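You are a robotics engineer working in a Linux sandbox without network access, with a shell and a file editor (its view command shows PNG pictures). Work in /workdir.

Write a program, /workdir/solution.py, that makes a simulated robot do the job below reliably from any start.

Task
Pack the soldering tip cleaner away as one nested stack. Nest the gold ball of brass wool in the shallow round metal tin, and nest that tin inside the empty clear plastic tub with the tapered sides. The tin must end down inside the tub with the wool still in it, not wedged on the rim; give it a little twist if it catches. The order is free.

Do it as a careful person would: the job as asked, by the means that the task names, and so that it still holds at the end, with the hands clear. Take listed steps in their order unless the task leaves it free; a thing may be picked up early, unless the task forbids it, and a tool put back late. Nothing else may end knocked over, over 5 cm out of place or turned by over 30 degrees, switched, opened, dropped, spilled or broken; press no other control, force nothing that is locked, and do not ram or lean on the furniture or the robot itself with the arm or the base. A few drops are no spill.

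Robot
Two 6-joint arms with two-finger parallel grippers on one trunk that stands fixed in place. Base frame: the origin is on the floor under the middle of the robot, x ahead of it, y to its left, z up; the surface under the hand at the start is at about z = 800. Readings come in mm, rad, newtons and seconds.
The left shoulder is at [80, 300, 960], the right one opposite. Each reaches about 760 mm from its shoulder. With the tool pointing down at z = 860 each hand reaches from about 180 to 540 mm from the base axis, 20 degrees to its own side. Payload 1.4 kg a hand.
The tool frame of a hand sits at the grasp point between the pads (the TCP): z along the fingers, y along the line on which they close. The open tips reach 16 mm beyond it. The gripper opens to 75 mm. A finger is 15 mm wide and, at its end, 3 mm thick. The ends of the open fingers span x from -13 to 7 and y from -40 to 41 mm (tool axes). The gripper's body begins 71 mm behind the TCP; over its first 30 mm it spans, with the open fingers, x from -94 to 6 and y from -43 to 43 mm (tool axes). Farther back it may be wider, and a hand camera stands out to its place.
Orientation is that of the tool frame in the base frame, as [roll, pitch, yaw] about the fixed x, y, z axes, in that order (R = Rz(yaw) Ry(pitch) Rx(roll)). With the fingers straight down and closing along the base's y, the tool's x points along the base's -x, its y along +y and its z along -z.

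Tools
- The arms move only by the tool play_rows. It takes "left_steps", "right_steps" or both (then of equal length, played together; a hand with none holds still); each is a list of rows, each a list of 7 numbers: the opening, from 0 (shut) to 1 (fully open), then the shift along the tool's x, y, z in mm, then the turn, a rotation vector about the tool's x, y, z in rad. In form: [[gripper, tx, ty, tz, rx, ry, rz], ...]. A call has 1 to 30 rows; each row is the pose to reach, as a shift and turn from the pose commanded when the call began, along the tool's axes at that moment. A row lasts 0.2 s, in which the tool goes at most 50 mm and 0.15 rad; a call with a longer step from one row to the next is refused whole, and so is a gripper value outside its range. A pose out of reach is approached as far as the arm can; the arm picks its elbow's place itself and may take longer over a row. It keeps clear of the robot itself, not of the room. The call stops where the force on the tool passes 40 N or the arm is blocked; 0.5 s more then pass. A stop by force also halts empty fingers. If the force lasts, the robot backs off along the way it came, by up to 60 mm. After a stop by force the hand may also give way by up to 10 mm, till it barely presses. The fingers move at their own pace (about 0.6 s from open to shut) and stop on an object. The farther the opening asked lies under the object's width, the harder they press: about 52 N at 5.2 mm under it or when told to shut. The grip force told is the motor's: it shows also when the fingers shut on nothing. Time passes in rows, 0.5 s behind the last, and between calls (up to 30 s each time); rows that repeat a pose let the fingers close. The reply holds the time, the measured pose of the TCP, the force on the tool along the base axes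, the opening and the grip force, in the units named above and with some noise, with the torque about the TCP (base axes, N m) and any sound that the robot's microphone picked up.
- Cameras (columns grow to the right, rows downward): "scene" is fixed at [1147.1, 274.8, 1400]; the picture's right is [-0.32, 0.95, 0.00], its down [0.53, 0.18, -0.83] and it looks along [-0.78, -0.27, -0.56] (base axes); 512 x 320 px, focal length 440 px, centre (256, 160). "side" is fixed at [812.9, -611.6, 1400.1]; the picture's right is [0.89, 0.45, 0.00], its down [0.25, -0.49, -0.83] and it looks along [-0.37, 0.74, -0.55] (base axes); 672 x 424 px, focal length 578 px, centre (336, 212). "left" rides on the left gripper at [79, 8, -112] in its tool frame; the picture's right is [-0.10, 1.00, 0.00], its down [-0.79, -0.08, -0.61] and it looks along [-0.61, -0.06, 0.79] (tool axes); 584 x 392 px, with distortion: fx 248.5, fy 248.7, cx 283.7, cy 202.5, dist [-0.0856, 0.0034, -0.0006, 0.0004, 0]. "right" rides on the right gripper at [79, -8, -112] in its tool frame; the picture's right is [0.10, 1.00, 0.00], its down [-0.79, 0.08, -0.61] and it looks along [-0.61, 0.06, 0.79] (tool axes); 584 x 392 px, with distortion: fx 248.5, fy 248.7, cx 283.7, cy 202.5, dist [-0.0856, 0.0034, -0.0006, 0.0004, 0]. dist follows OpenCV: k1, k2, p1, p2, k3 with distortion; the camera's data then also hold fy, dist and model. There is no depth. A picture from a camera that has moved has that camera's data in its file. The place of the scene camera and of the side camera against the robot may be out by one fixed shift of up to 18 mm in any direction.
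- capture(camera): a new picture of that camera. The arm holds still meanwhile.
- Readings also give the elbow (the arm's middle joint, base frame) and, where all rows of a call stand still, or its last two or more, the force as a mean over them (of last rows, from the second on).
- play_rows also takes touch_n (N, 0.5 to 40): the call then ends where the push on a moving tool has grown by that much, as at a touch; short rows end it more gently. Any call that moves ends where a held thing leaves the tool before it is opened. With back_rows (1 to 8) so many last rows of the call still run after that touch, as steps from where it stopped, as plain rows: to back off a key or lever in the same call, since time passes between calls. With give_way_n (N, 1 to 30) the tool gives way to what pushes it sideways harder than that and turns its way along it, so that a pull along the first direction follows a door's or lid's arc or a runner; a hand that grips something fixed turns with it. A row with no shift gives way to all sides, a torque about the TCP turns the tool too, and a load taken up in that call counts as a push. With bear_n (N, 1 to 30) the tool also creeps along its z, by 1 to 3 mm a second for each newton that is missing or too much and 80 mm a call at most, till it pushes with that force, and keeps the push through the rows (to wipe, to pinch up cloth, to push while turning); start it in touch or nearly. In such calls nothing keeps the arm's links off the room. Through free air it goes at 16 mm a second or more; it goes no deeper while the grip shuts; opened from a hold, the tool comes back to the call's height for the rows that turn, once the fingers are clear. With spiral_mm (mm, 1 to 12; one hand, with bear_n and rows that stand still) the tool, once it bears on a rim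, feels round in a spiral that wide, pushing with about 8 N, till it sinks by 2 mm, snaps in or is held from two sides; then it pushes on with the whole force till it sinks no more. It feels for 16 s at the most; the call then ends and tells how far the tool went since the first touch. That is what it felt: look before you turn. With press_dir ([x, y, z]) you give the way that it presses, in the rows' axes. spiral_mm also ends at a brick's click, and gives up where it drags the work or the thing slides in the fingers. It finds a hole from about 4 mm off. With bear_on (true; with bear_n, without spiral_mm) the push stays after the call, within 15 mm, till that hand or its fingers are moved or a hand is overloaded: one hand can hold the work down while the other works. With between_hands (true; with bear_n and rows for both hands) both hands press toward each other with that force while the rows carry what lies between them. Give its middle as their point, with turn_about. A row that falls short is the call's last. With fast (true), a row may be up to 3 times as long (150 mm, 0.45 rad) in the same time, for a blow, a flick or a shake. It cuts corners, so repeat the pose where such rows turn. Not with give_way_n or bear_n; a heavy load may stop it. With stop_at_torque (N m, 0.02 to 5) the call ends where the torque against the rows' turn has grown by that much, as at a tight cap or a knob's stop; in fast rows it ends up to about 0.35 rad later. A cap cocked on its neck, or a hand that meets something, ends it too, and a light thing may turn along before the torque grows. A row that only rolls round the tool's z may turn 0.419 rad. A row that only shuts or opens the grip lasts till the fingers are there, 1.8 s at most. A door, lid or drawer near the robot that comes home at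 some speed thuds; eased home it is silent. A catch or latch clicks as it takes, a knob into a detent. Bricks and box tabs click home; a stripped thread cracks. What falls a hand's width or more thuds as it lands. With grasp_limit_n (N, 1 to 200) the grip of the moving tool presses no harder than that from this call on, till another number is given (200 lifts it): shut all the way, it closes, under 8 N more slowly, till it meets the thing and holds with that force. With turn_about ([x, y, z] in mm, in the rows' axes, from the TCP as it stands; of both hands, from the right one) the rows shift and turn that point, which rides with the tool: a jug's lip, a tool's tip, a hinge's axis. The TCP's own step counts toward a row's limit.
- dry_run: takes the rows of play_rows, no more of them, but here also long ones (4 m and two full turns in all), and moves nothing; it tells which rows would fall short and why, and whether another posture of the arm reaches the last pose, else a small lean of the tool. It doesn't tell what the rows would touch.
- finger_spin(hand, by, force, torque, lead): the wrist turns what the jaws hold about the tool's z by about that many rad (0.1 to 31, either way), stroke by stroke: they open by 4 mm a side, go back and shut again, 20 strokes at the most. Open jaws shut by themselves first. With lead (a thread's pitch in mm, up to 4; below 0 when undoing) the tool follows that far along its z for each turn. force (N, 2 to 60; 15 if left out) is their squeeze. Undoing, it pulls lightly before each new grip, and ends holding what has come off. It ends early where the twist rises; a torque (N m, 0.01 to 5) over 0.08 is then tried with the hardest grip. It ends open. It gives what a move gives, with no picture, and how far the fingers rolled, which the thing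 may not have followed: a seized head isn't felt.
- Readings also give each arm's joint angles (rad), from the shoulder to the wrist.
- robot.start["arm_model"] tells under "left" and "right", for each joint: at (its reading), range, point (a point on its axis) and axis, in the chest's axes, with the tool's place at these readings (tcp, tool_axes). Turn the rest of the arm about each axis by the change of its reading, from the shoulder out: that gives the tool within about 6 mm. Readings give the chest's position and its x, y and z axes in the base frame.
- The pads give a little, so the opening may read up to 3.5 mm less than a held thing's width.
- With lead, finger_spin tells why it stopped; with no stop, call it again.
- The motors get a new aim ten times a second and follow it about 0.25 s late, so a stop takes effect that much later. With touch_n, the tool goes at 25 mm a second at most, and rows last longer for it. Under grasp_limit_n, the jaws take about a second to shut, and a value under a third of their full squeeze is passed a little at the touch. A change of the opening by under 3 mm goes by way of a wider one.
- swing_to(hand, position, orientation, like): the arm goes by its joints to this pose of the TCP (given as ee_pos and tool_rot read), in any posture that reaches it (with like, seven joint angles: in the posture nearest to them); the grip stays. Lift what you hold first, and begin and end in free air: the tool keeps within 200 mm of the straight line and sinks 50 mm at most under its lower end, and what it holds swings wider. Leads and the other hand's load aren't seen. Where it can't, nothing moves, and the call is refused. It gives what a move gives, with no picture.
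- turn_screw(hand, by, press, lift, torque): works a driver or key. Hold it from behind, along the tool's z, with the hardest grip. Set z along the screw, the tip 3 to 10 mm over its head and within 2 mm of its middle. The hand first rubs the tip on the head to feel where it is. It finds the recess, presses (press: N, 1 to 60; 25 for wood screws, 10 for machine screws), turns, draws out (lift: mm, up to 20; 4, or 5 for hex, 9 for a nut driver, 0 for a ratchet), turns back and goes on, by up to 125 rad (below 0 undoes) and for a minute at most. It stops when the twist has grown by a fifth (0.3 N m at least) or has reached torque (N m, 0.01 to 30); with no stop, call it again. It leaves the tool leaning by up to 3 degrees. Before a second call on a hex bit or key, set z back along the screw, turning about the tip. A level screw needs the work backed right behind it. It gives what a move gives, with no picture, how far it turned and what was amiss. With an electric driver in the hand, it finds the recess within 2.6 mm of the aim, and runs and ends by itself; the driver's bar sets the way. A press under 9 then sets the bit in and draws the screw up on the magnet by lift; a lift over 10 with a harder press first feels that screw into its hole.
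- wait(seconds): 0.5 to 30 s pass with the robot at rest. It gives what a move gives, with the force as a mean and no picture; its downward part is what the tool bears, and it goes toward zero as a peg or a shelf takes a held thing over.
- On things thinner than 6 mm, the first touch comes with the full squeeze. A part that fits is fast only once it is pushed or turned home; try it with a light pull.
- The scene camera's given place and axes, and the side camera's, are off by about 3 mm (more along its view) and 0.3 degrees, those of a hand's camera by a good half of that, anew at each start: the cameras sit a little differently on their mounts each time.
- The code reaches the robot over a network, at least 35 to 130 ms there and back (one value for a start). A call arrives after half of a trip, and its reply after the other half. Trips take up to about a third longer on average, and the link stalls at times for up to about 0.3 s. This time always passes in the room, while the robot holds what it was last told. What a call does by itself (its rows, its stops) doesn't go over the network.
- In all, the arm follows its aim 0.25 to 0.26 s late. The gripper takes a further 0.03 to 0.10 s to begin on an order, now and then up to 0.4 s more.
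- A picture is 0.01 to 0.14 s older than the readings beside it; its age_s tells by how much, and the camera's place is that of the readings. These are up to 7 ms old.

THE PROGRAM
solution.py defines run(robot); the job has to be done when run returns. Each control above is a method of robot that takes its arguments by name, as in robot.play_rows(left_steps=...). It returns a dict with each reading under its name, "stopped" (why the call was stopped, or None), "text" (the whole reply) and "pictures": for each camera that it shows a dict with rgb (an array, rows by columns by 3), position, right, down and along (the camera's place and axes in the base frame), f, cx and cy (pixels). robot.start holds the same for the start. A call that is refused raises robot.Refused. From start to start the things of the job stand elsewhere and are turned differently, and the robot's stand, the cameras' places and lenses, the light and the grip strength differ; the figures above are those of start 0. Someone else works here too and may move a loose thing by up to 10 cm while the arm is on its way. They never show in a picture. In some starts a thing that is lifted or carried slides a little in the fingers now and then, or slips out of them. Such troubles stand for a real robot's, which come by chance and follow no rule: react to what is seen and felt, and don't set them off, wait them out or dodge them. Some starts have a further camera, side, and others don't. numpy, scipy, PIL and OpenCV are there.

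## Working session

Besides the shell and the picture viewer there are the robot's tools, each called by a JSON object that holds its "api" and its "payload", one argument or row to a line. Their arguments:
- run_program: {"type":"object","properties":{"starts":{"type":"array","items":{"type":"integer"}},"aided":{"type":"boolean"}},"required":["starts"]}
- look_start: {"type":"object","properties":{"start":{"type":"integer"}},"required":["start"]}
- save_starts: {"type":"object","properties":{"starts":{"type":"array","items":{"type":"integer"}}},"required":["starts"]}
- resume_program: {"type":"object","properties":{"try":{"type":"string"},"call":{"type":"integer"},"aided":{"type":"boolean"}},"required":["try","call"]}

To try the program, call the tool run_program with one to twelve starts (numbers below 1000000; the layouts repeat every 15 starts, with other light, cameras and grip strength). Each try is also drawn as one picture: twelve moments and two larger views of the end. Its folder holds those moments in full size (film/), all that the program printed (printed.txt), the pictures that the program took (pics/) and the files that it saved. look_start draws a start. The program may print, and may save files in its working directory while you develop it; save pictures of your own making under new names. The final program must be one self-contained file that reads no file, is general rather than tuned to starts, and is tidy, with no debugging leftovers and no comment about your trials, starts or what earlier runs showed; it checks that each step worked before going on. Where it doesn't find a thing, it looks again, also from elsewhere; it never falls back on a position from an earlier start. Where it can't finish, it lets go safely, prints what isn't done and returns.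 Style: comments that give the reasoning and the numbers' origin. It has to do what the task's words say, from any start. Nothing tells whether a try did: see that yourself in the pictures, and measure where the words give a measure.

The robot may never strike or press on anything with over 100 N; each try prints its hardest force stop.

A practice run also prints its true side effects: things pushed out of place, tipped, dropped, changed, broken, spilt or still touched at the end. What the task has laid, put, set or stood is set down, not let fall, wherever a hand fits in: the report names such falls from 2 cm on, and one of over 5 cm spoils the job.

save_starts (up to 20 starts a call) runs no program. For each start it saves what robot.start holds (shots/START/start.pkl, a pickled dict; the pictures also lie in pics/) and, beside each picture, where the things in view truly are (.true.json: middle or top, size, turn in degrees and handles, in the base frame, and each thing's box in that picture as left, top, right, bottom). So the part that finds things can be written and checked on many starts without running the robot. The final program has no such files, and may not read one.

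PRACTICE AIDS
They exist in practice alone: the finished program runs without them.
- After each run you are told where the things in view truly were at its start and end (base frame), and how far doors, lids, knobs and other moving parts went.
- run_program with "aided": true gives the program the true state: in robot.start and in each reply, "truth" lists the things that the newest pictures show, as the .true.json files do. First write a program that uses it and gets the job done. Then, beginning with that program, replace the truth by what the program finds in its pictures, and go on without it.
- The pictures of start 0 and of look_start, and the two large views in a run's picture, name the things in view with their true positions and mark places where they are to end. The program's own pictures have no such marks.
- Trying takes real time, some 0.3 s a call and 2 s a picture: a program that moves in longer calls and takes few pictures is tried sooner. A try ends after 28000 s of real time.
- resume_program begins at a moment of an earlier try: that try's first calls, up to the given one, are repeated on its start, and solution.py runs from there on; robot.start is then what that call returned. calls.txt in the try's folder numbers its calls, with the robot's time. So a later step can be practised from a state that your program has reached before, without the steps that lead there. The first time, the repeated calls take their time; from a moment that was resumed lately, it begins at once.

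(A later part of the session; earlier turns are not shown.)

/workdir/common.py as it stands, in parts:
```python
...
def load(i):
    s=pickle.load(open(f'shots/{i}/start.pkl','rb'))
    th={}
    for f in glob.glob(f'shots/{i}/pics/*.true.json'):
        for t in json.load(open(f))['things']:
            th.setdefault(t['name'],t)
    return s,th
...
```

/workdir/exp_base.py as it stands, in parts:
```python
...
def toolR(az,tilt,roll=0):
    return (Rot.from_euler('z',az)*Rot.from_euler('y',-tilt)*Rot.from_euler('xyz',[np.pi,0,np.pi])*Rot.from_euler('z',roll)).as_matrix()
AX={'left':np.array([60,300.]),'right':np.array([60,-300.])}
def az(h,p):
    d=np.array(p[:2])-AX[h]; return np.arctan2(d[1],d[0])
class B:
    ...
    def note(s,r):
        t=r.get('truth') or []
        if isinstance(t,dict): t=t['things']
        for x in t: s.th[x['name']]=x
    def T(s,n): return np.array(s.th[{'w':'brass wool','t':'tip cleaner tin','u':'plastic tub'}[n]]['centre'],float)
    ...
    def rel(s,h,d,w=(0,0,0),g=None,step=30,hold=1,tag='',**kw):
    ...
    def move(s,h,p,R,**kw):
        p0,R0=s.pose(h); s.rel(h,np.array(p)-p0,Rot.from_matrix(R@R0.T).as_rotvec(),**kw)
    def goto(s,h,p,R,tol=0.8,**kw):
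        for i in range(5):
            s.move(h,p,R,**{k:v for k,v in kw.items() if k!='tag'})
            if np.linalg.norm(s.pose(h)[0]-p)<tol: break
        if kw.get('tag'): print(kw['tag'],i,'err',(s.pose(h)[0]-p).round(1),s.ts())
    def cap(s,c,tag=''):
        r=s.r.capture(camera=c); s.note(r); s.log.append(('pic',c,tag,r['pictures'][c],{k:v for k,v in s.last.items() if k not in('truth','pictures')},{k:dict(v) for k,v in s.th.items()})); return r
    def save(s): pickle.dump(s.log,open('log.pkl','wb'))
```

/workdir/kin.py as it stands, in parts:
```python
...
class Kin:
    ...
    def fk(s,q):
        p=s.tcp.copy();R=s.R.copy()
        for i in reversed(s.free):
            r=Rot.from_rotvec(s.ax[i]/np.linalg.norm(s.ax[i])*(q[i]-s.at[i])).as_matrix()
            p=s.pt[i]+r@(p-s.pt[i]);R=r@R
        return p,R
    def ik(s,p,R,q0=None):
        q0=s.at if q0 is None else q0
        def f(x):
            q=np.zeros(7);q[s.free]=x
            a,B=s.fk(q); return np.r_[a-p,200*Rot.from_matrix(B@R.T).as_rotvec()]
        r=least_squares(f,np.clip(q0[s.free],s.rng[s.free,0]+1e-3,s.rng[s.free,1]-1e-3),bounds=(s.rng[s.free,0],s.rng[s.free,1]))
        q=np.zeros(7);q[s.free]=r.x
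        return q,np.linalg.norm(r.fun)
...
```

View /workdir/v/a.png

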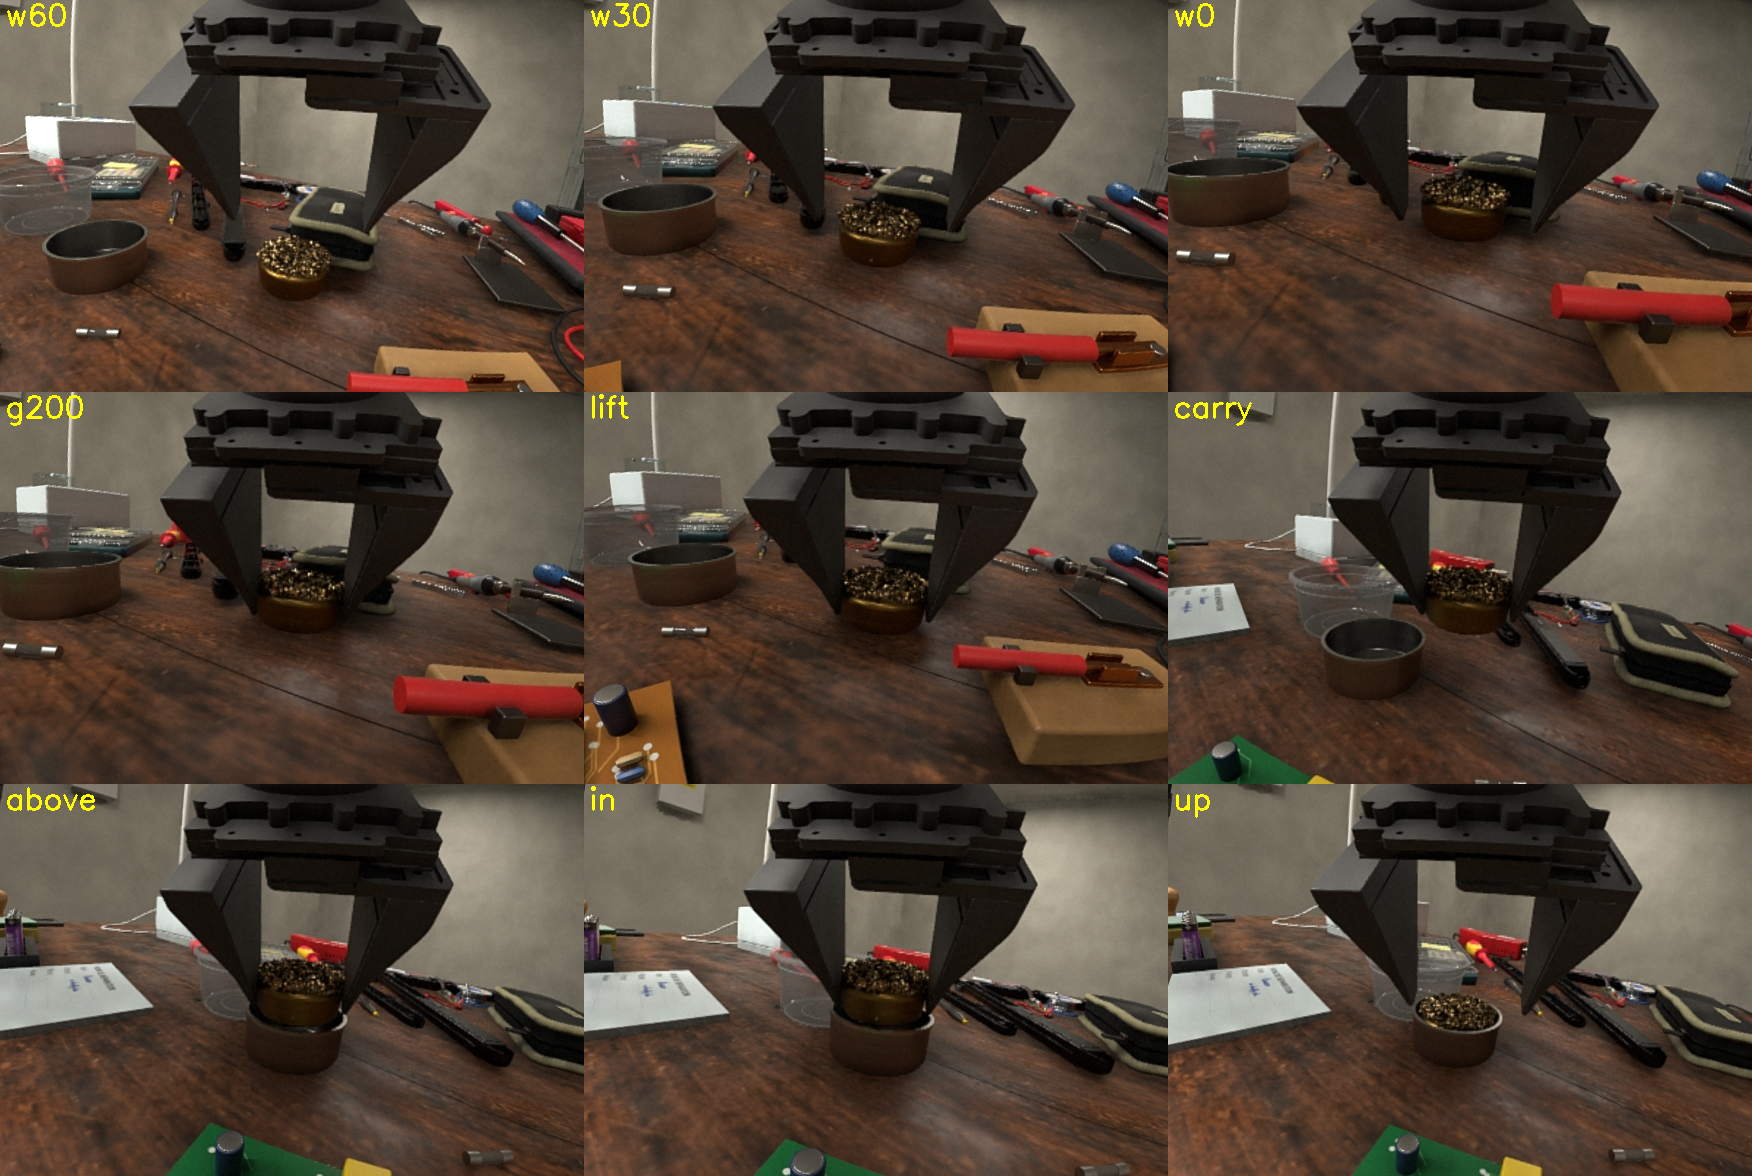

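```bash
cd /workdir; cat exp_base.py > solution.py; cat >> solution.py <<'E'
def run(robot):
  b=B(robot)
  try:
    w,t,u=b.T('w'),b.T('t'),b.T('u'); th=np.radians(43); h='right'
    Z=np.array([0,0,1.]); tip=np.array([2,0,16.])
    for back,up in ((60,90),(20,60),(20,60),(0,30),(0,0)):
        w=b.T('w'); a=az(h,w); R=toolR(a,th); f=np.array([np.cos(a),np.sin(a),0]); 
        g=np.array([w[0],w[1],814.])+f*3-R@tip
        b.goto(h,g-f*back+Z*up,R,step=30 if up>30 else 10,tol=2); b.cap(h,'w%d'%up)
    b.rel(h,[0,0,0],g=0,grasp_limit_n=25,tag='grip'); b.cap(h,'g')
    def wait():
        b.last=robot.wait(seconds=1.0); b.note(b.last)
        b.log.append(('wait',h,0,0,{k:v for k,v in b.last.items() if k!='truth'},{k:dict(v) for k,v in b.th.items()}))
    for i in range(4): b.rel(h,Z*15); wait()
    for tilt in (43,52,30):
      for r in (500,560,600,620,640,660,680,640,560):
        if r>{43:645,52:690,30:580}[tilt]: continue
        a=0.4; p=np.r_[AX[h]+r*np.array([np.cos(a),np.sin(a)]),890]
        b.move(h,p,toolR(a,np.radians(tilt))); wait(); b.cap(h,'grid')
        if r in (500,620,660):
            for d in (Z*-10,Z*-10,Z*10,Z*10): b.rel(h,d); wait()
  finally: b.save()
E
```

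```text
(no output)
```

{"api": "run_program", "payload": {
  "starts": [12],
  "aided": true
}}

```text
start 12: the program ran to its end; ended at 139 s after 129 calls; force stops 0; side effects: brass wool is still touched; picture: runs/006_start12/film.png
truly, at the start (base frame, mm): brass wool middle [616.0, -132.0, 813.0], turned -7.0 degrees; tip cleaner tin middle [630.0, 0.0, 812.0], turned -90.0 degrees; plastic tub middle [642.0, 123.0, 824.0], turned -137.0 degrees; rechargeable battery middle [508.0, 326.0, 828.0], turned -15.0 degrees; rechargeable battery middle [510.0, 348.0, 828.0], turned -38.0 degrees; rechargeable battery middle [511.0, 369.0, 828.0], turned -61.0 degrees; cross-head terminal screw middle [523.0, -256.0, 828.0], turned to 0.0 degrees (shut 0.0, open 340.0); cleaning brush middle [515.0, -380.0, 817.0], turned -78.0 degrees; rechargeable battery middle [513.0, 391.0, 828.0], turned -84.0 degrees; stripped wire middle [531.0, -257.0, 817.0], turned -7.0 degrees; battery rack middle [512.0, 380.0, 808.0], turned -94.0 degrees; terminal block middle [525.0, -240.0, 813.0], turned -97.0 degrees; slotted terminal screw middle [527.0, -224.0, 828.0], turned to 0.0 degrees (shut 0.0, open 340.0); rechargeable battery middle [514.0, 412.0, 828.0], turned -107.0 degrees; stripped wire middle [535.0, -225.0, 817.0], turned -7.0 degrees; repair form pad middle [529.0, 226.0, 803.0], turned -97.0 degrees
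truly, at the end (base frame, mm): brass wool middle [579.0, -78.0, 872.0], turned 6.0 degrees; tip cleaner tin middle [630.0, 0.0, 812.0], turned -90.0 degrees; plastic tub middle [642.0, 123.0, 824.0], turned -137.0 degrees; sooted glass fuse middle [596.0, -58.0, 803.0], turned -55.0 degrees; radio board middle [535.0, -115.0, 809.0], turned -114.0 degrees; lamp driver board middle [525.0, -10.0, 809.0], turned -71.0 degrees; rechargeable battery middle [508.0, 326.0, 828.0], turned -15.0 degrees; rechargeable battery middle [510.0, 348.0, 828.0], turned -38.0 degrees; rechargeable battery middle [511.0, 369.0, 828.0], turned -61.0 degrees; stripped cable end middle [631.0, -207.0, 820.0], turned -70.0 degrees; rechargeable battery middle [513.0, 391.0, 828.0], turned -84.0 degrees; battery rack middle [512.0, 380.0, 808.0], turned -94.0 degrees; slotted terminal screw middle [527.0, -224.0, 828.0], turned to 0.0 degrees (shut 0.0, open 340.0); stripped wire middle [535.0, -225.0, 817.0], turned -7.0 degrees; rechargeable battery middle [514.0, 412.0, 828.0], turned -107.0 degrees; repair form pad middle [529.0, 226.0, 803.0], turned -97.0 degrees
truly, parts that move: cross-head terminal screw turns from 0 (shut) to 340 (open) degrees: 0 at the start, 0 to 0 on the way, 0 at the end; slotted terminal screw turns from 0 (shut) to 340 (open) degrees: 0 at the start, 0 to 0 on the way, 0 at the end; pouch zip slides from 0 (shut) to 110 (open) mm: 0 at the start, 0 to 0 on the way, 0 at the end; tool pouch lid turns from 0 (shut) to 160 (open) degrees: -0 at the start, -0 to -0 on the way, -0 at the end
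grip r cmd [0. 0. 0.] got [ 0.  -1.4 -1. ] F [-2.4, -0.4, 0.5] w 49.0 26.0  ool671,-145,813/1 tin630,0,812/0 tub642,123,824/0
```

```bash
cd /workdir; cat > an1.py <<'E'
import pickle,numpy as np,sys,glob
from kin import *
L=pickle.load(open(sorted(glob.glob('runs/*'))[-1]+'/log.pkl','rb'))
h='right'; off=None; prev=None
for e in L:
    r=e[4]; p=np.array(r[h+'_ee_pos']); R=Rot.from_euler('xyz',r[h+'_tool_rot']).as_matrix(); w=np.array(e[5]['brass wool']['centre'])
    if e[0]=='pic' and e[2]=='g': off=R.T@(w-p); print('off',off.round(1))
    if off is None or e[0]=='pic': continue
    d=p[:2]-[60,-300]; rr=np.linalg.norm(d); f=np.r_[d/rr,0]; l=np.cross([0,0,1],f)
    er=w-p-R@off; er=np.array([er@f,er@l,er[2]])
    if e[0]=='move': prev=(p,er,e[2]); continue
    print('r%3.0f z%5.1f th%4.1f j3 %.2f cmdz%4.0f err'%(rr,p[2],np.degrees(np.arccos(-R[2,2])),r[h+'_joint angles'][3],prev[2][2]),er.round(0),'tilt',e[5]['brass wool']['tilt'],'drift read',(p-prev[0]).round(0),'err',(er-prev[1]).round(0),'F',np.round(r[h+'_force']))
E
python3 an1.py
```

```text
off [ 4.6  2.8 15.4]
r620 z828.9 th41.8 j3 1.00 cmdz  15 err [ 0.  0. -0.] tilt 2 drift read [0. 0. 0.] err [-0.  0. -0.] F [-2.  1. -1.]
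r618 z836.1 th40.9 j3 0.97 cmdz  15 err [ 0.  1. -0.] tilt 2 drift read [0. 0. 0.] err [-0. -0.  1.] F [ 0.  0. -3.]
r619 z852.4 th41.1 j3 0.94 cmdz  15 err [ 0.  0. -1.] tilt 2 drift read [ 0. -0.  0.] err [-0.  0.  1.] F [ 1.  0. -2.]
r619 z867.7 th41.2 j3 0.90 cmdz  15 err [ 1.  0. -1.] tilt 2 drift read [0. 0. 0.] err [-0. -0. -0.] F [ 0.  0. -2.]
r501 z893.5 th43.2 j3 1.75 cmdz  22 err [ 1. -2.  1.] tilt 1 drift read [-1. -0. -1.] err [1. 0. 0.] F [ 4.  1. -0.]
r501 z889.2 th43.8 j3 1.77 cmdz -10 err [ 1. -2.  1.] tilt 2 drift read [-0.  0. -0.] err [ 0. -0.  0.] F [ 2. -0. -0.]
r502 z886.7 th44.5 j3 1.79 cmdz -10 err [ 1. -1.  2.] tilt 2 drift read [ 0. -0. -0.] err [0. 0. 0.] F [-1. -0.  2.]
r499 z884.6 th43.4 j3 1.79 cmdz  10 err [ 1. -2.  1.] tilt 2 drift read [0. 0. 0.] err [-0. -0. -0.] F [-2. -0. -2.]
r499 z889.8 th43.0 j3 1.77 cmdz  10 err [ 1. -2.  1.] tilt 2 drift read [0. 0. 0.] err [-0.  0. -0.] F [ 0. -0. -2.]
r561 z904.5 th44.4 j3 1.41 cmdz   0 err [ 1. -2.  1.] tilt 2 drift read [0. 0. 0.] err [ 0.  0. -0.] F [-5. -3. -1.]
r600 z892.5 th43.2 j3 1.11 cmdz -14 err [ 1. -0. -0.] tilt 1 drift read [0. 0. 0.] err [-0.  0. -0.] F [-6. -3. -0.]
r620 z890.2 th43.1 j3 0.91 cmdz  -2 err [1. 1. 0.] tilt 1 drift read [0. 0. 0.] err [-0.  0.  0.] F [-8. -3. -1.]
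r621 z884.7 th43.3 j3 0.93 cmdz -10 err [ 0.  0. -0.] tilt 1 drift read [ 0. -0. -0.] err [-1.  1. -1.] F [ 0. -0.  2.]
r620 z873.2 th43.0 j3 0.96 cmdz -10 err [ 1. -0.  0.] tilt 1 drift read [-0.  0. -0.] err [-1.  0.  0.] F [-0. -1.  2.]
r619 z874.7 th42.5 j3 0.95 cmdz  10 err [ 1.  1. -0.] tilt 1 drift read [0. 0. 0.] err [-0.  0. -0.] F [-6. -3. -1.]
r619 z880.4 th42.3 j3 0.92 cmdz  10 err [ 1.  0. -1.] tilt 2 drift read [0. 0. 0.] err [-0. -0. -0.] F [-3. -2. -2.]
r642 z900.8 th44.0 j3 0.59 cmdz  10 err [1. 0. 0.] tilt 2 drift read [-0.  0. -0.] err [-0. -1.  0.] F [-7. -3. -0.]
r640 z890.6 th42.9 j3 0.60 cmdz -11 err [ 1. -0. -0.] tilt 1 drift read [ 0. -0.  0.] err [-0.  0.  0.] F [-8. -4.  0.]
r561 z880.4 th41.9 j3 1.40 cmdz  -1 err [ 1. -1.  0.] tilt 2 drift read [0. 0. 0.] err [0. 0. 0.] F [4. 2. 1.]
r498 z888.4 th51.4 j3 1.96 cmdz  10 err [1. 0. 2.] tilt 8 drift read [ 0.  0. -0.] err [0. 0. 0.] F [ 4.  3. -1.]
r499 z887.7 th52.4 j3 1.97 cmdz -10 err [ 0. -0.  2.] tilt 9 drift read [-0.  0. -0.] err [-1.  0.  0.] F [0. 0. 1.]
r499 z879.3 th52.4 j3 1.99 cmdz -10 err [ 1. -1.  2.] tilt 10 drift read [-0.  0. -0.] err [ 0. -0. -1.] F [-1. -1.  1.]
r495 z876.8 th51.4 j3 1.99 cmdz  10 err [ 0. -1.  1.] tilt 8 drift read [0. 0. 0.] err [-0. -0. -0.] F [-1. -2. -1.]
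r495 z883.3 th51.2 j3 1.98 cmdz  10 err [ 0. -1.  2.] tilt 8 drift read [0. 0. 0.] err [-0.  0. -0.] F [-1. -0. -3.]
r561 z903.2 th53.4 j3 1.65 cmdz   7 err [-0. -1.  2.] tilt 10 drift read [0. 0. 0.] err [-0.  0. -0.] F [-4. -2. -0.]
r602 z892.9 th52.4 j3 1.39 cmdz -13 err [0. 1. 1.] tilt 9 drift read [0. 0. 0.] err [-0.  0. -0.] F [-6. -2. -0.]
r618 z889.3 th51.7 j3 1.25 cmdz  -3 err [0. 0. 1.] tilt 9 drift read [0. 0. 0.] err [0. 0. 0.] F [-6. -2. -1.]
r620 z883.6 th51.8 j3 1.25 cmdz -10 err [ 0. -0.  1.] tilt 9 drift read [ 0.  0. -0.] err [ 0.  0. -1.] F [0. 0. 2.]
r619 z873.0 th51.6 j3 1.27 cmdz -10 err [1. 0. 1.] tilt 9 drift read [-0.  0. -0.] err [ 0. -0.  0.] F [-0.  0.  1.]
r618 z871.2 th50.8 j3 1.27 cmdz  10 err [0. 1. 1.] tilt 8 drift read [0. 0. 0.] err [-0.  0.  1.] F [-2. -2. -0.]
r616 z873.3 th50.2 j3 1.25 cmdz  10 err [0. 0. 0.] tilt 7 drift read [0. 0. 0.] err [-0. -0. -0.] F [-1. -0. -2.]
r642 z911.5 th54.2 j3 1.08 cmdz  17 err [0. 1. 1.] tilt 11 drift read [0. 0. 0.] err [0. 0. 0.] F [-6. -4.  1.]
r659 z884.1 th51.6 j3 0.88 cmdz -22 err [1. 1. 0.] tilt 9 drift read [ 0. -0.  1.] err [ 1.  1. -1.] F [-6. -3.  0.]
r660 z878.5 th51.7 j3 0.89 cmdz -10 err [0. 1. 1.] tilt 9 drift read [ 0. -0. -0.] err [0. 0. 0.] F [0. 1. 1.]
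r659 z868.4 th51.5 j3 0.91 cmdz -10 err [1. 2. 1.] tilt 8 drift read [ 0.  0. -0.] err [0. 0. 0.] F [-1.  0.  1.]
r660 z872.4 th51.3 j3 0.89 cmdz  10 err [0. 1. 1.] tilt 8 drift read [0. 0. 0.] err [-0. -0.  0.] F [-6. -2.  0.]
r658 z875.9 th50.6 j3 0.86 cmdz  10 err [ 1.  1. -1.] tilt 8 drift read [0. 0. 0.] err [-0.  0. -0.] F [-4. -2. -1.]
r683 z901.6 th53.0 j3 0.50 cmdz  14 err [0. 1. 0.] tilt 10 drift read [-1. -1. -3.] err [-0.  0.  0.] F [-0. -1.  1.]
r634 z869.3 th49.5 j3 1.09 cmdz -12 err [ 0. -0. -1.] tilt 6 drift read [0. 0. 0.] err [-0.  0. -0.] F [ 1.  1. -2.]
r563 z892.2 th52.5 j3 1.64 cmdz  21 err [ 1. -1.  1.] tilt 9 drift read [-0.  0. -0.] err [ 0. -0.  0.] F [ 4.  2. -0.]
r502 z899.1 th31.6 j3 1.44 cmdz  -2 err [ 1. -2. -1.] tilt 11 drift read [0. 0. 0.] err [-0. -0. -0.] F [-3. -2. -1.]
r503 z895.9 th32.1 j3 1.45 cmdz -10 err [ 1. -2. -0.] tilt 11 drift read [-0. -0. -0.] err [ 0.  0. -1.] F [1. 1. 2.]
r501 z884.7 th31.7 j3 1.48 cmdz -10 err [ 1. -2. -0.] tilt 11 drift read [-0.  0. -0.] err [ 0. -0.  0.] F [ 1. -0.  1.]
r499 z886.0 th31.1 j3 1.47 cmdz  10 err [ 1. -1. -0.] tilt 12 drift read [0. 0. 0.] err [-0. -0. -0.] F [-3. -2. -1.]
r499 z891.8 th30.8 j3 1.44 cmdz  10 err [ 1. -1. -0.] tilt 12 drift read [0. 0. 0.] err [-0.  0. -0.] F [-2. -1. -2.]
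r561 z901.0 th31.2 j3 0.95 cmdz  -2 err [ 1. -0. -0.] tilt 12 drift read [0. 0. 0.] err [-0. -0. -0.] F [-7. -3. -2.]
r560 z889.0 th29.6 j3 0.93 cmdz -11 err [ 1. -0. -1.] tilt 13 drift read [-0.  0. -0.] err [-0. -1.  0.] F [-6. -3. -0.]
```

```bash
cd /workdir; python3 -c "
import pickle,numpy as np
from kin import *
L=pickle.load(open('runs/005_start0/log.pkl','rb'))
for e in L:
    r=e[4]
    if e[0]=='pic' and e[1]=='right':
        R=Rot.from_euler('xyz',r['right_tool_rot']).as_matrix(); p=np.array(r['right_ee_pos'])
        print(e[2],r['time'],'cam now - cam at reply',(e[3]['position']-(p+R@[79,-8,-112])).round(1),e[3]['age_s'], 'j3',r['right_joint angles'][3])
"; sed -n 36,46p runs/005_start0/calls.txt; tail -3 runs/006_start12/calls.txt
```

```text
w90 6.3 cam now - cam at reply [-0.2  0.6 -0.3] 0.042 j3 1.566
w60 10.6 cam now - cam at reply [ 0.2 -0.  -0.3] 0.044 j3 1.374
w60 16.0 cam now - cam at reply [ 0.2  0.3 -0.2] 0.05 j3 0.726
w30 22.4 cam now - cam at reply [0.8 0.4 0.3] 0.025 j3 0.44
w0 28.0 cam now - cam at reply [ 0.1 -0.2 -0.4] 0.043 j3 0.579
g10 30.9 cam now - cam at reply [ 0.1  0.4 -0.3] 0.049 j3 0.592
g200 32.0 cam now - cam at reply [ 0.   0.4 -0.3] 0.026 j3 0.604
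lift 34.2 cam now - cam at reply [-0.3 -0.7  0.2] 0.045 j3 0.347
carry 36.2 cam now - cam at reply [1.5 0.9 1.8] 0.032 j3 0.773
above 39.4 cam now - cam at reply [-0.1  0.3 -0.4] 0.051 j3 0.721
in 45.5 cam now - cam at reply [-0.1  0.3 -0.3] 0.034 j3 0.775
open 46.9 cam now - cam at reply [-0.2 -0.   0. ] 0.023 j3 0.778
up 48.1 cam now - cam at reply [-0.8  0.2 -0.8] 0.022 j3 0.539
36 34.2 s play_rows
37 34.3 s capture
38 36.2 s play_rows
39 36.3 s capture
40 37.5 s play_rows
41 38.5 s play_rows
42 39.4 s play_rows
43 39.5 s capture
44 39.6 s capture
45 40.6 s play_rows
46 41.6 s play_rows
127 137.0 s play_rows
128 138.5 s wait
129 138.6 s capture
```

```bash
cd /workdir; cat > ba.py <<'E'
# offline: true hand-camera poses from epipolar geometry + read poses
import pickle,sys,numpy as np,cv2
from scipy.spatial.transform import Rotation as Rot
from scipy.optimize import least_squares
def Kmat(p): return np.array([[p['f'],0,p['cx']],[0,p.get('fy',p['f']),p['cy']],[0,0,1]])
def rays(p,uv):
    x=cv2.undistortPointsIter(np.asarray(uv,np.float64).reshape(-1,1,2),Kmat(p),np.array(p['dist'],float),None,None,(3,30,1e-9)).reshape(-1,2)
    r=np.c_[x,np.ones(len(x))]; return r/np.linalg.norm(r,axis=1,keepdims=True)
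def Rc(p): return Rot.from_matrix(np.array([p['right'],p['down'],p['along']]).T).as_matrix()
sift=cv2.SIFT_create(contrastThreshold=0.012)
def feats(p):
    g=cv2.cvtColor(p['rgb'],cv2.COLOR_RGB2GRAY); g=(255*(g/255.)**0.7).astype(np.uint8)
    m=np.full(g.shape,255,np.uint8); cv2.fillPoly(m,[np.array([(200,140),(370,140),(490,270),(430,392),(130,392),(80,280)])],0)
    k,d=sift.detectAndCompute(g,m); return rays(p,[x.pt for x in k]),d
def solve(P,T,sp=1.0,sr=0.4,span=2):
    F=[feats(p) for p in P]; M=[]; bf=cv2.BFMatcher()
    for i in range(len(P)):
      for j in range(i+1,min(len(P),i+1+span)):
        m=[a for a,b in bf.knnMatch(F[i][1],F[j][1],k=2) if a.distance<0.7*b.distance]
        if len(m)<20: continue
        a=F[i][0][[x.queryIdx for x in m]]; b=F[j][0][[x.trainIdx for x in m]]
        E,inl=cv2.findEssentialMat(a[:,:2]/a[:,2:],b[:,:2]/b[:,2:],np.eye(3),cv2.RANSAC,0.999,0.004)
        inl=inl.ravel()>0; M.append((i,j,a[inl],b[inl]))
    n=len(P)
    def poses(x):
        out=[]
        for i,p in enumerate(P):
            c=x[4+6*i:10+6*i]; tp,R=T[i]
            D=R@Rot.from_rotvec(np.radians(x[:3])).as_matrix()@R.T@Rot.from_rotvec(np.radians(c[3:])).as_matrix()
            out.append((tp+c[:3]+D@(p['position']-tp),D@Rc(p)))
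        return out
    def res(x,plane=False):
        Q=poses(x); r=[]
        for i,j,a,b in M:
            t=Q[j][0]-Q[i][0]; A=a@Q[i][1].T; B=b@Q[j][1].T
            tn=t/np.linalg.norm(t); na=np.cross(tn,A); nb=np.cross(tn,B)
            r.append(np.sum(na*B,1)/np.sqrt((na**2).sum(1)+(nb**2).sum(1)+1e-9)*250/0.3)
            if plane:
                s=(x[3]-Q[i][0][2])/np.minimum(A[:,2],-1e-3); X=Q[i][0]+A*s[:,None]; v=X-Q[j][0]; v/=np.linalg.norm(v,axis=1,keepdims=True)
                e=np.sum((v-B)*np.cross(nb/np.linalg.norm(nb,axis=1,keepdims=True),B),1)*250/0.45
                r.append(np.where(A[:,2]<-0.15,e,0))
        r=np.concatenate(r); r=np.sign(r)*np.sqrt(2*np.log1p(r*r/2))
        c=x[4:].reshape(n,6)
        return np.r_[r,(c[:,:3]/sp).ravel(),(c[:,3:]/sr).ravel(),x[:3]/5,(x[3]-800)/10]
    x=np.zeros(4+6*n); x[3]=800
    x=least_squares(res,x,max_nfev=25).x
    x=least_squares(res,x,args=(True,),max_nfev=25).x
    return x,poses(x),M
if __name__=='__main__':
    L=pickle.load(open(sys.argv[1]+'/log.pkl','rb')); h=sys.argv[2]
    E=[e for e in L if e[0]=='pic' and e[1]==h]
    P=[e[3] for e in E]; T=[(np.array(e[4][h+'_ee_pos']),Rot.from_euler('xyz',e[4][h+'_tool_rot']).as_matrix()) for e in E]
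    x,Q,M=solve(P,T,float(sys.argv[3]),float(sys.argv[4]))
    print('common',x[:4].round(2),[len(m[2]) for m in M])
    for i,e in enumerate(E): print(e[2],'j3',e[4][h+'_joint angles'][3],x[4+6*i:10+6*i].round(1))
E
time python3 ba.py runs/006_start12 right 2 0.7;  python3 ba.py runs/005_start0 right 8 2
```

```text
common [1.780e+00 7.300e-01 5.900e-01 7.986e+02] [166, 154, 429, 140, 147, 19, 38, 36, 290, 42, 19, 148, 74, 206, 45, 111, 174, 177, 22, 35, 201, 36, 11, 119, 62, 208, 37, 65, 68, 91, 112, 58, 54, 23, 12, 24, 29, 51, 75, 107, 381]
w90 j3 1.628 [ 0.7  1.1  2.7 -1.1 -0.4 -0.3]
w60 j3 1.452 [ 0.7 -0.6  0.5 -1.  -0.3 -0.1]
w60 j3 1.447 [ 1.   0.9  0.  -1.  -0.3  0. ]
w30 j3 1.37 [ 0.4 -0.7 -0.8 -0.9 -0.5  0.1]
w0 j3 1.023 [-1.6  0.3 -1.4 -0.9  0.   0.4]
g j3 1.019 [-1.3 -1.1 -1.5 -0.9  0.1  0.3]
grid j3 1.752 [-0.3  0.8  4.5  0.4  0.3 -0.1]
grid j3 1.41 [ 0.   0.   2.8  0.5  0.2 -0.1]
grid j3 1.108 [-0.6  1.2  1.1  0.4  0.2 -0.1]
grid j3 0.909 [-0.9  0.9  0.2  0.4  0.2 -0. ]
grid j3 0.595 [-1.   0.9 -0.7  0.4  0.2 -0. ]
grid j3 0.604 [-1.4  0.6 -0.5  0.4  0.3 -0. ]
grid j3 1.396 [ 2.   0.8 -0.8  0.3 -0.1 -0.1]
grid j3 1.958 [-1.5  0.3  2.1  0.3 -0.2  0.2]
grid j3 1.646 [ 1.7 -0.1  1.1  0.4 -0.  -0. ]
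grid j3 1.386 [ 0.5  0.1 -0.1  0.3 -0.  -0. ]
grid j3 1.255 [ 0.2 -0.5 -0.8  0.3  0.  -0. ]
grid j3 1.084 [-0.4 -0.3 -2.4  0.4 -0.1 -0. ]
grid j3 0.878 [-1.1 -1.1 -2.6  0.3  0.  -0.1]
grid j3 0.504 [-1.  -1.4 -4.   0.3 -0.  -0.1]
grid j3 1.093 [-0.6 -1.3 -2.3  0.3  0.1 -0.1]
grid j3 1.635 [-1.3 -2.  -0.2  0.4 -0.4  0.4]
grid j3 1.435 [ 1.6 -0.2  2.7 -0.1  0.3 -0.1]
grid j3 0.948 [ 2.3  1.   0.4 -0.2  0.5  0.2]
grid j3 0.925 [ 1.8  0.2 -0.1 -0.1  0.5  0.2]
common [  1.86   4.72  -2.97 810.15] [193, 15, 41, 31, 192, 53, 172, 172, 238, 237, 276, 92, 89, 21, 33, 264, 262, 373, 165, 184]
w90 j3 1.566 [ 4.   4.5  8.3 -0.2 -0.1 -0.5]
w60 j3 1.374 [ 6.   3.5  6.  -0.   0.  -0.1]
w60 j3 0.726 [5.8 2.  2.8 0.  0.1 0.3]
w30 j3 0.44 [-2.7 -2.2  3.5  0.4 -0.6  0.2]
w0 j3 0.579 [ 2.5 -0.7  1.8  0.3 -0.3  0.2]
g10 j3 0.592 [ 2.8 -0.5  1.5  0.5 -0.2  0.3]
g200 j3 0.604 [ 3.5 -0.3  1.1  0.5 -0.2  0.3]
lift j3 0.347 [-21.8  -6.2 -30.4  -0.7   4.4   0.5]
carry j3 0.773 [ 9.   7.  23.9  1.7 -3.3 -0.3]
above j3 0.721 [-0.4 -0.9 -2.3 -0.3 -0.4 -0.3]
in j3 0.775 [-0.1 -0.8 -2.2 -0.4 -0.3 -0.2]
open j3 0.778 [ 0.1 -0.1 -2.  -0.3 -0.6 -0.3]
up j3 0.539 [ -8.7  -5.3 -18.8  -1.6   1.8  -0.1]
real	0m41.282s
user	0m50.726s
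sys	0m0.404s
```

```bash
cd /workdir; cat > an2.py <<'E'
import pickle,numpy as np,sys,glob
from kin import *
np.set_printoptions(linewidth=200,suppress=True)
run,h,st=sys.argv[1:4]
L=pickle.load(open(run+'/log.pkl','rb')); s=pickle.load(open(f'shots/{st}/start.pkl','rb')); K=Kin(s['arm_model'][h])
pose=lambda r:(np.array(r[h+'_ee_pos']),Rot.from_euler('xyz',r[h+'_tool_rot']).as_matrix())
pc,Rc=pose(s); pm,Rm=pose(s); qm,_=K.ik(pm,Rm); qc=qm; F=K.free; out=[]
for e in L:
    if e[0]=='wait': pm,Rm=pose(e[4])
    if e[0]!='move' or e[1]!=h: continue
    d=Rm.T@e[2]; pc=pc+Rc@d; Rc=Rc@Rot.from_rotvec(e[3]).as_matrix()
    pm,Rm=pose(e[4]); q,_=K.ik(pm,Rm,qm); qc2,er=K.ik(pc,Rc,q)
    out.append(np.r_[(q-qm)[F],(qc2-q)[F],(q-e[4][h+'_joint angles'])[F]]*1000); qm=q; qc=qc2
out=np.array(out); np.save('v/lag.npy',out)
for o in out[:int(sys.argv[4])]: print('dq',o[:6].round().astype(int),'lag',o[6:12].round().astype(int))
print('model diff',out[:,12:].mean(0).round(1),out[:,12:].std(0).round(1))
for j in range(6):
    a=out[out[:,j]>3,6+j]; b=out[out[:,j]<-3,6+j]; print(j,'up',np.percentile(a,[10,50,90]).round(1) if len(a) else '','down',np.percentile(b,[10,50,90]).round(1) if len(b) else '', 'all',out[:,6+j].min().round(),out[:,6+j].max().round())
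E
python3 an2.py runs/006_start12 right 12 44; python3 an2.py runs/005_start0 right 0 0;  python3 an2.py runs/003_start0 left 0 0
```

```text
dq [ 287   -7    4 -746  -14   10] lag [ 3 14 -7 -9  7 -6]
dq [  3  14  -3 -10   8  -9] lag [  3  14 -12  -7   7  -3]
dq [   3  189 -177  -14    0    0] lag [  0  12 -15  -3   6   0]
dq [-1  3 -6 -5  3  2] lag [-2  5 -6  2  2  1]
dq [-3 -1  1  6 -2 -1] lag [-1  0  1  1  0  3]
dq [  2  99 -57 -34   0   0] lag [ -2  12 -11  -6  -2   5]
dq [ -1  15 -20   0  -1   4] lag [ -2  10  -4 -13  -2   2]
dq [ -44  251 -346   76   -1    1] lag [-5 13 -4  3 -2 -1]
dq [-4  3 -3 16 -1 -1] lag [-5 10  6 -3 -1 -3]
dq [-3  2 -2  3 -2 -2] lag [-2  8  8 -6  1 -1]
dq [ -1  -2 -12  33   0   1] lag [-1 -9 -5  5  1 -2]
dq [  0  -1 -34  51   1   0] lag [ -2 -25   0   0   0  -2]
dq [  1 -14 -38  49  -1  -1] lag [ -2 -26   6  -2   1  -1]
dq [ -1 -16 -30  44   0   0] lag [ -1 -21  -3   4   1  -1]
dq [ 155 -545  842 -333    4   -4] lag [  2 -20  15  -9   3   1]
dq [  2  -1  31 -39   3   1] lag [ 0 -3  4 -6  1  0]
dq [ -2   3  14 -29  -3  -1] lag [  2  10   9 -13   3   1]
dq [ 1  0 -3 23  0  0] lag [ 1 -6 -8  0  3  1]
dq [  0  -4 -20  29  -1  -1] lag [  2 -18  -8   7   4   2]
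dq [   5  197 -360  139    4    3] lag [ 0  9 -7  3  0  3]
dq [  -2  196 -303  130   -4    0] lag [-1 14 -8  0  0  5]
dq [   0  112 -195   84    1    5] lag [ -2  18 -16   8   0   3]
dq [  0   4  16 -25   0   0] lag [-2 18  0 -3  0  3]
dq [  1   7  29 -29   1   1] lag [-3 17  0 -9 -1  2]
dq [ -2   0 -10  17  -1  -1] lag [ -1  10 -18   8   0   3]
dq [  0   2 -29  32   0   0] lag [ -1   4 -20  12   0   3]
dq [  -1  133 -318  152   -1    1] lag [ -1  22 -23  18   0   0]
dq [ 2 12  7  2  2  0] lag [-2 13 -2  3 -2 -5]
dq [  -1 -413  787 -357   -2   -6] lag [ -2 -16  17  -7  -2  -3]
dq [  -3 -310  564 -421   -8    0] lag [  1 -14  13 -16   5  -1]
dq [  1   0  17 -35   3   1] lag [  0   6  13 -18   2  -2]
dq [  0  15  17 -32   0   0] lag [  0  13  11 -23   2  -2]
dq [ 1 -1 -1 22  0  0] lag [-2 -8 -3 -7  2 -2]
dq [ -1 -14 -13  29  -1  -1] lag [  0 -16  -6   0   3  -1]
dq [   3  174 -330  116    7    2] lag [ -1  11 -12   5   2   0]
dq [  -1  173 -260  104   -1    0] lag [-1 11 -6  7  2  1]
dq [   0   79 -135   68    0    0] lag [ -1  14 -10   2   2   2]
dq [  0  14  -1 -15   0   0] lag [ -1  13  10 -14   1   1]
dq [ -1  12  20 -29  -1  -1] lag [  0  14   7 -16   2   2]
dq [ 0  2 -6 19  0  0] lag [ 0 -2 -4 -4  2  2]
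dq [  0  -2 -12  26   0   0] lag [  0 -13  -9   0   2   2]
dq [   0   33 -170   64    0    1] lag [  1  24 -17  12   2   2]
dq [   1  154 -204   97    0    0] lag [  0  21 -32  22   2   3]
dq [  0   5  10 -18   0   0] lag [  0  22 -15   6   2   3]
model diff [-0.   0.3 -0.6 -0.1  0.1  0.1] [0.6 1.  2.  1.8 0.9 0.7]
0 up [-0.4  1.1  2.8] down [-5.1 -4.9  0.1] all -5.0 3.0
1 up [ 9.9 13.3 21.8] down [-20.5 -15.9   2.9] all -26.0 24.0
2 up [-7.8  6.7 13.8] down [-19.9  -8.5  -0.5] all -32.0 25.0
3 up [-3.   2.9 11.8] down [-15.8  -8.8  -0.4] all -23.0 22.0
4 up [1.  2.2 5.3] down [1.1 4.8 6.8] all -3.0 7.0
5 up [-3.7  1.8  2.6] down [-3.2 -2.6  0. ] all -6.0 5.0
model diff [-0.3  0.2 -0.2  0.2 -0.3 -0.2] [0.7 1.7 3.5 2.1 1.1 0.8]
0 up [2.4 3.7 4. ] down [-3.6 -3.5 -3.3] all -4.0 6.0
1 up [-7.2 13.1 22.6] down [-23.2  -3.2  19.5] all -38.0 55.0
2 up [-2.   6.5 20.7] down [-35.   -8.6  13.8] all -112.0 42.0
3 up [-12.1   2.3  26.3] down [-16.    4.2  24.8] all -27.0 57.0
4 up [-0.5  2.6  4.7] down [1.8 3.5 7.4] all -4.0 8.0
5 up [-5. -0.  8.] down [-6.1 -3.9 -1.6] all -7.0 9.0Traceback (most recent call last):
  File "/workdir/an2.py", line 9, in <module>
    if e[0]=='wait': pm,Rm=pose(e[4])
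       ~^^^
KeyError: 0
```

```bash
cd /workdir; (cat exp_base.py; sed -n '3,22p' kin.py) > solution.py; cat >> solution.py <<'E'
def run(robot):
  b=B(robot); rng=np.random.default_rng(1); out={}
  for h,sg in (('right',1),('left',-1)):
    K=Kin(robot.start['arm_model'][h]); F=K.free; rec=[]
    for r in (560,635):
        a=0.25*sg; p=np.r_[AX[h]+r*np.array([np.cos(a),np.sin(a)]),900]
        b.move(h,p,toolR(a,np.radians(47))); b.move(h,p,toolR(a,np.radians(47)))
        c=np.zeros(7); v=np.zeros(7)
        for i in range(40):
            p0,R0=b.pose(h); q,_=K.ik(p0,R0,np.array(b.last[h+'_joint angles']))
            v=0.55*v+rng.normal(size=7)*np.array([3,9,0,9,9,5,5])*1e-3-0.15*c; c=c+v
            p1,R1=K.fk(q+v); pq,Rq=K.fk(q)
            b.rel(h,p1-pq,Rot.from_matrix(R1@Rq.T).as_rotvec(),hold=i%2)
            q2,_=K.ik(*b.pose(h),q); rec.append((r,i,v[F],(q2-q)[F]))
    out[h]=rec
    b.move(h,[400,-300*sg,900],toolR(0,0.2))
  pickle.dump(out,open('fr.pkl','wb'))
E
cat > an3.py <<'E'
import pickle,numpy as np,sys,glob
np.set_printoptions(linewidth=200,suppress=True)
for run in sys.argv[1:]:
  O=pickle.load(open(run+'/fr.pkl','rb'))
  for h,rec in O.items():
    for r in (560,635):
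      V=np.array([x[2] for x in rec if x[0]==r])*1e3; D=np.array([x[3] for x in rec if x[0]==r])*1e3
      s=''
      for j in range(6):
        best=[]
        for b in np.arange(0,30,.5):
            u=0;e=[]
            for v,d in zip(V[:,j],D[:,j]):
                pr=(u+v)-np.clip(u+v,-b,b); e.append(d-pr); u=np.clip(u+v-d,-b,b)
            best.append((np.sqrt(np.mean(np.square(e[6:]))),b))
        s+=' j%d b=%4.1f e=%3.1f |'%(j+1,min(best)[1],min(best)[0])
      print(run[-8:],h[0],r,s)
E
```

```text
(no output)
```

{"api": "run_program", "payload": {
  "starts": [0,21,37]
}}

```text
start 0: the program ran to its end; ended at 164 s after 170 calls; force stops 0; side effects: none; picture: runs/007_start0/film.png
truly, at the start (base frame, mm): brass wool middle [623.0, -120.0, 813.0], turned -136.0 degrees; tip cleaner tin middle [630.0, 0.0, 812.0], turned -90.0 degrees; plastic tub middle [642.0, 123.0, 824.0], turned -137.0 degrees; rechargeable battery middle [508.0, 326.0, 828.0], turned -15.0 degrees; rechargeable battery middle [510.0, 348.0, 828.0], turned -38.0 degrees; cross-head terminal screw middle [523.0, -256.0, 828.0], turned to 0.0 degrees (shut 0.0, open 340.0); rechargeable battery middle [511.0, 369.0, 828.0], turned -61.0 degrees; cleaning brush middle [515.0, -380.0, 817.0], turned -78.0 degrees; stripped wire middle [531.0, -257.0, 817.0], turned -7.0 degrees; rechargeable battery middle [513.0, 391.0, 828.0], turned -84.0 degrees; terminal block middle [525.0, -240.0, 813.0], turned -97.0 degrees; battery rack middle [512.0, 380.0, 808.0], turned -94.0 degrees; slotted terminal screw middle [527.0, -224.0, 828.0], turned to 0.0 degrees (shut 0.0, open 340.0); repair form pad middle [529.0, 226.0, 803.0], turned -97.0 degrees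; rechargeable battery middle [514.0, 412.0, 828.0], turned -107.0 degrees; stripped wire middle [535.0, -225.0, 817.0], turned -7.0 degrees
truly, at the end (base frame, mm): brass wool middle [676.0, -120.0, 813.0], turned -131.0 degrees; tip cleaner tin middle [630.0, 0.0, 812.0], turned -90.0 degrees; plastic tub middle [642.0, 123.0, 824.0], turned -137.0 degrees; rechargeable battery middle [508.0, 326.0, 828.0], turned -15.0 degrees; rechargeable battery middle [510.0, 348.0, 828.0], turned -38.0 degrees; cross-head terminal screw middle [523.0, -256.0, 828.0], turned to 0.0 degrees (shut 0.0, open 340.0); rechargeable battery middle [511.0, 369.0, 828.0], turned -61.0 degrees; cleaning brush middle [515.0, -380.0, 817.0], turned -78.0 degrees; stripped wire middle [531.0, -257.0, 817.0], turned -7.0 degrees; slotted terminal screw middle [527.0, -224.0, 828.0], turned to 0.0 degrees (shut 0.0, open 340.0); rechargeable battery middle [513.0, 391.0, 828.0], turned -84.0 degrees; terminal block middle [525.0, -240.0, 813.0], turned -97.0 degrees; battery rack middle [512.0, 380.0, 808.0], turned -94.0 degrees; stripped wire middle [535.0, -225.0, 817.0], turned -7.0 degrees; repair form pad middle [529.0, 226.0, 803.0], turned -97.0 degrees; rechargeable battery middle [514.0, 412.0, 828.0], turned -107.0 degrees
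truly, parts that move: cross-head terminal screw turns from 0 (shut) to 340 (open) degrees: 0 at the start, 0 to 0 on the way, 0 at the end; slotted terminal screw turns from 0 (shut) to 340 (open) degrees: 0 at the start, 0 to 0 on the way, 0 at the end; pouch zip slides from 0 (shut) to 110 (open) mm: 0 at the start, 0 to 0 on the way, 0 at the end; tool pouch lid turns from 0 (shut) to 160 (open) degrees: -0 at the start, -0 to -0 on the way, -0 at the end; bit case lid turns from 0 (shut) to 150 (open) degrees: -0 at the start, -0 to -0 on the way, -0 at the end

start 21: the program ran to its end; ended at 162 s after 170 calls; force stops 0; side effects: none; picture: runs/007_start21/film.png
truly, at the start (base frame, mm): brass wool middle [663.0, -119.0, 813.0], turned 1.0 degrees; tip cleaner tin middle [670.0, 5.0, 812.0], turned 94.0 degrees; plastic tub middle [692.0, 123.0, 824.0], turned -137.0 degrees; rechargeable battery middle [558.0, 326.0, 828.0], turned -15.0 degrees; rechargeable battery middle [560.0, 348.0, 828.0], turned -38.0 degrees; rechargeable battery middle [561.0, 369.0, 828.0], turned -61.0 degrees; cleaning brush middle [565.0, -380.0, 817.0], turned -78.0 degrees; rechargeable battery middle [563.0, 391.0, 828.0], turned -84.0 degrees; battery rack middle [562.0, 380.0, 808.0], turned -94.0 degrees; terminal block middle [575.0, -240.0, 813.0], turned -97.0 degrees; rechargeable battery middle [564.0, 412.0, 828.0], turned -107.0 degrees; repair form pad middle [579.0, 226.0, 803.0], turned -97.0 degrees; rechargeable battery middle [566.0, 434.0, 828.0], turned -130.0 degrees; lid middle [660.0, -350.0, 847.0], turned -120.0 degrees; flux jar middle [660.0, -350.0, 825.0], turned -120.0 degrees; radio board middle [585.0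, -115.0, 809.0], turned -114.0 degrees
truly, at the end (base frame, mm): brass wool middle [663.0, -119.0, 813.0], turned 1.0 degrees; tip cleaner tin middle [670.0, 5.0, 812.0], turned 94.0 degrees; plastic tub middle [689.0, 123.0, 824.0], turned -136.0 degrees; rechargeable battery middle [558.0, 326.0, 828.0], turned -15.0 degrees; rechargeable battery middle [560.0, 348.0, 828.0], turned -38.0 degrees; rechargeable battery middle [561.0, 369.0, 828.0], turned -61.0 degrees; rechargeable battery middle [563.0, 391.0, 828.0], turned -84.0 degrees; battery rack middle [562.0, 380.0, 808.0], turned -94.0 degrees; cleaning brush middle [565.0, -380.0, 817.0], turned -78.0 degrees; terminal block middle [575.0, -240.0, 813.0], turned -97.0 degrees; rechargeable battery middle [564.0, 412.0, 828.0], turned -107.0 degrees; repair form pad middle [579.0, 226.0, 803.0], turned -97.0 degrees; rechargeable battery middle [566.0, 434.0, 828.0], turned -130.0 degrees; lid middle [660.0, -350.0, 847.0], turned -120.0 degrees; flux jar middle [660.0, -350.0, 825.0], turned -120.0 degrees; radio board middle [585.0, -115.0, 809.0], turned -114.0 degrees
truly, parts that move: pouch zip slides from 0 (shut) to 110 (open) mm: 0 at the start, 0 to 0 on the way, 0 at the end; tool pouch lid turns from 0 (shut) to 160 (open) degrees: -0 at the start, -0 to -0 on the way, -0 at the end; bit case latch turns from 0 (shut) to 75 (open) degrees: 0 at the start, 0 to 0 on the way, 0 at the end; bit case lid turns from 0 (shut) to 150 (open) degrees: -0 at the start, -0 to -0 on the way, -0 at the end

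start 37: the program ran to its end; ended at 165 s after 170 calls; force stops 0; side effects: none; picture: runs/007_start37/film.png
truly, at the start (base frame, mm): brass wool middle [673.0, -79.0, 813.0], turned -95.0 degrees; tip cleaner tin middle [630.0, 43.0, 812.0], turned -91.0 degrees; plastic tub middle [642.0, 173.0, 824.0], turned -137.0 degrees; cleaning brush middle [515.0, -330.0, 817.0], turned -78.0 degrees; rechargeable battery middle [508.0, 376.0, 828.0], turned -15.0 degrees; repair form pad middle [529.0, 276.0, 803.0], turned -97.0 degrees; rechargeable battery middle [510.0, 398.0, 828.0], turned -38.0 degrees; cross-head terminal screw middle [523.0, -206.0, 828.0], turned to 0.0 degrees (shut 0.0, open 340.0); rechargeable battery middle [511.0, 419.0, 828.0], turned -61.0 degrees; terminal block middle [525.0, -190.0, 813.0], turned -97.0 degrees; battery rack middle [512.0, 430.0, 808.0], turned -94.0 degrees; slotted terminal screw middle [527.0, -174.0, 828.0], turned to 0.0 degrees (shut 0.0, open 340.0); rechargeable battery middle [513.0, 441.0, 828.0], turned -84.0 degrees; rechargeable battery middle [514.0, 462.0, 828.0], turned -107.0 degrees; lid middle [610.0, -300.0, 847.0], turned -120.0 degrees; flux jar middle [610.0, -300.0, 825.0], turned -120.0 degrees
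truly, at the end (base frame, mm): brass wool middle [673.0, -79.0, 813.0], turned -95.0 degrees; tip cleaner tin middle [630.0, 43.0, 812.0], turned -91.0 degrees; plastic tub middle [642.0, 173.0, 824.0], turned -137.0 degrees; cleaning brush middle [515.0, -330.0, 817.0], turned -78.0 degrees; rechargeable battery middle [508.0, 376.0, 828.0], turned -15.0 degrees; repair form pad middle [529.0, 276.0, 803.0], turned -97.0 degrees; rechargeable battery middle [510.0, 398.0, 828.0], turned -38.0 degrees; cross-head terminal screw middle [523.0, -206.0, 828.0], turned to 0.0 degrees (shut 0.0, open 340.0); rechargeable battery middle [511.0, 419.0, 828.0], turned -61.0 degrees; terminal block middle [525.0, -190.0, 813.0], turned -97.0 degrees; rechargeable battery middle [513.0, 441.0, 828.0], turned -84.0 degrees; slotted terminal screw middle [527.0, -174.0, 828.0], turned to 0.0 degrees (shut 0.0, open 340.0); battery rack middle [512.0, 430.0, 808.0], turned -94.0 degrees; rechargeable battery middle [514.0, 462.0, 828.0], turned -107.0 degrees; lid middle [610.0, -300.0, 847.0], turned -120.0 degrees; flux jar middle [610.0, -300.0, 825.0], turned -120.0 degrees
truly, parts that move: cross-head terminal screw turns from 0 (shut) to 340 (open) degrees: 0 at the start, 0 to 0 on the way, 0 at the end; slotted terminal screw turns from 0 (shut) to 340 (open) degrees: 0 at the start, 0 to 0 on the way, 0 at the end; pouch zip slides from 0 (shut) to 110 (open) mm: 0 at the start, 0 to 0 on the way, 0 at the end; tool pouch lid turns from 0 (shut) to 160 (open) degrees: -0 at the start, -0 to -0 on the way, -0 at the end; bit case lid turns from 0 (shut) to 150 (open) degrees: -0 at the start, -0 to -0 on the way, -0 at the end
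```

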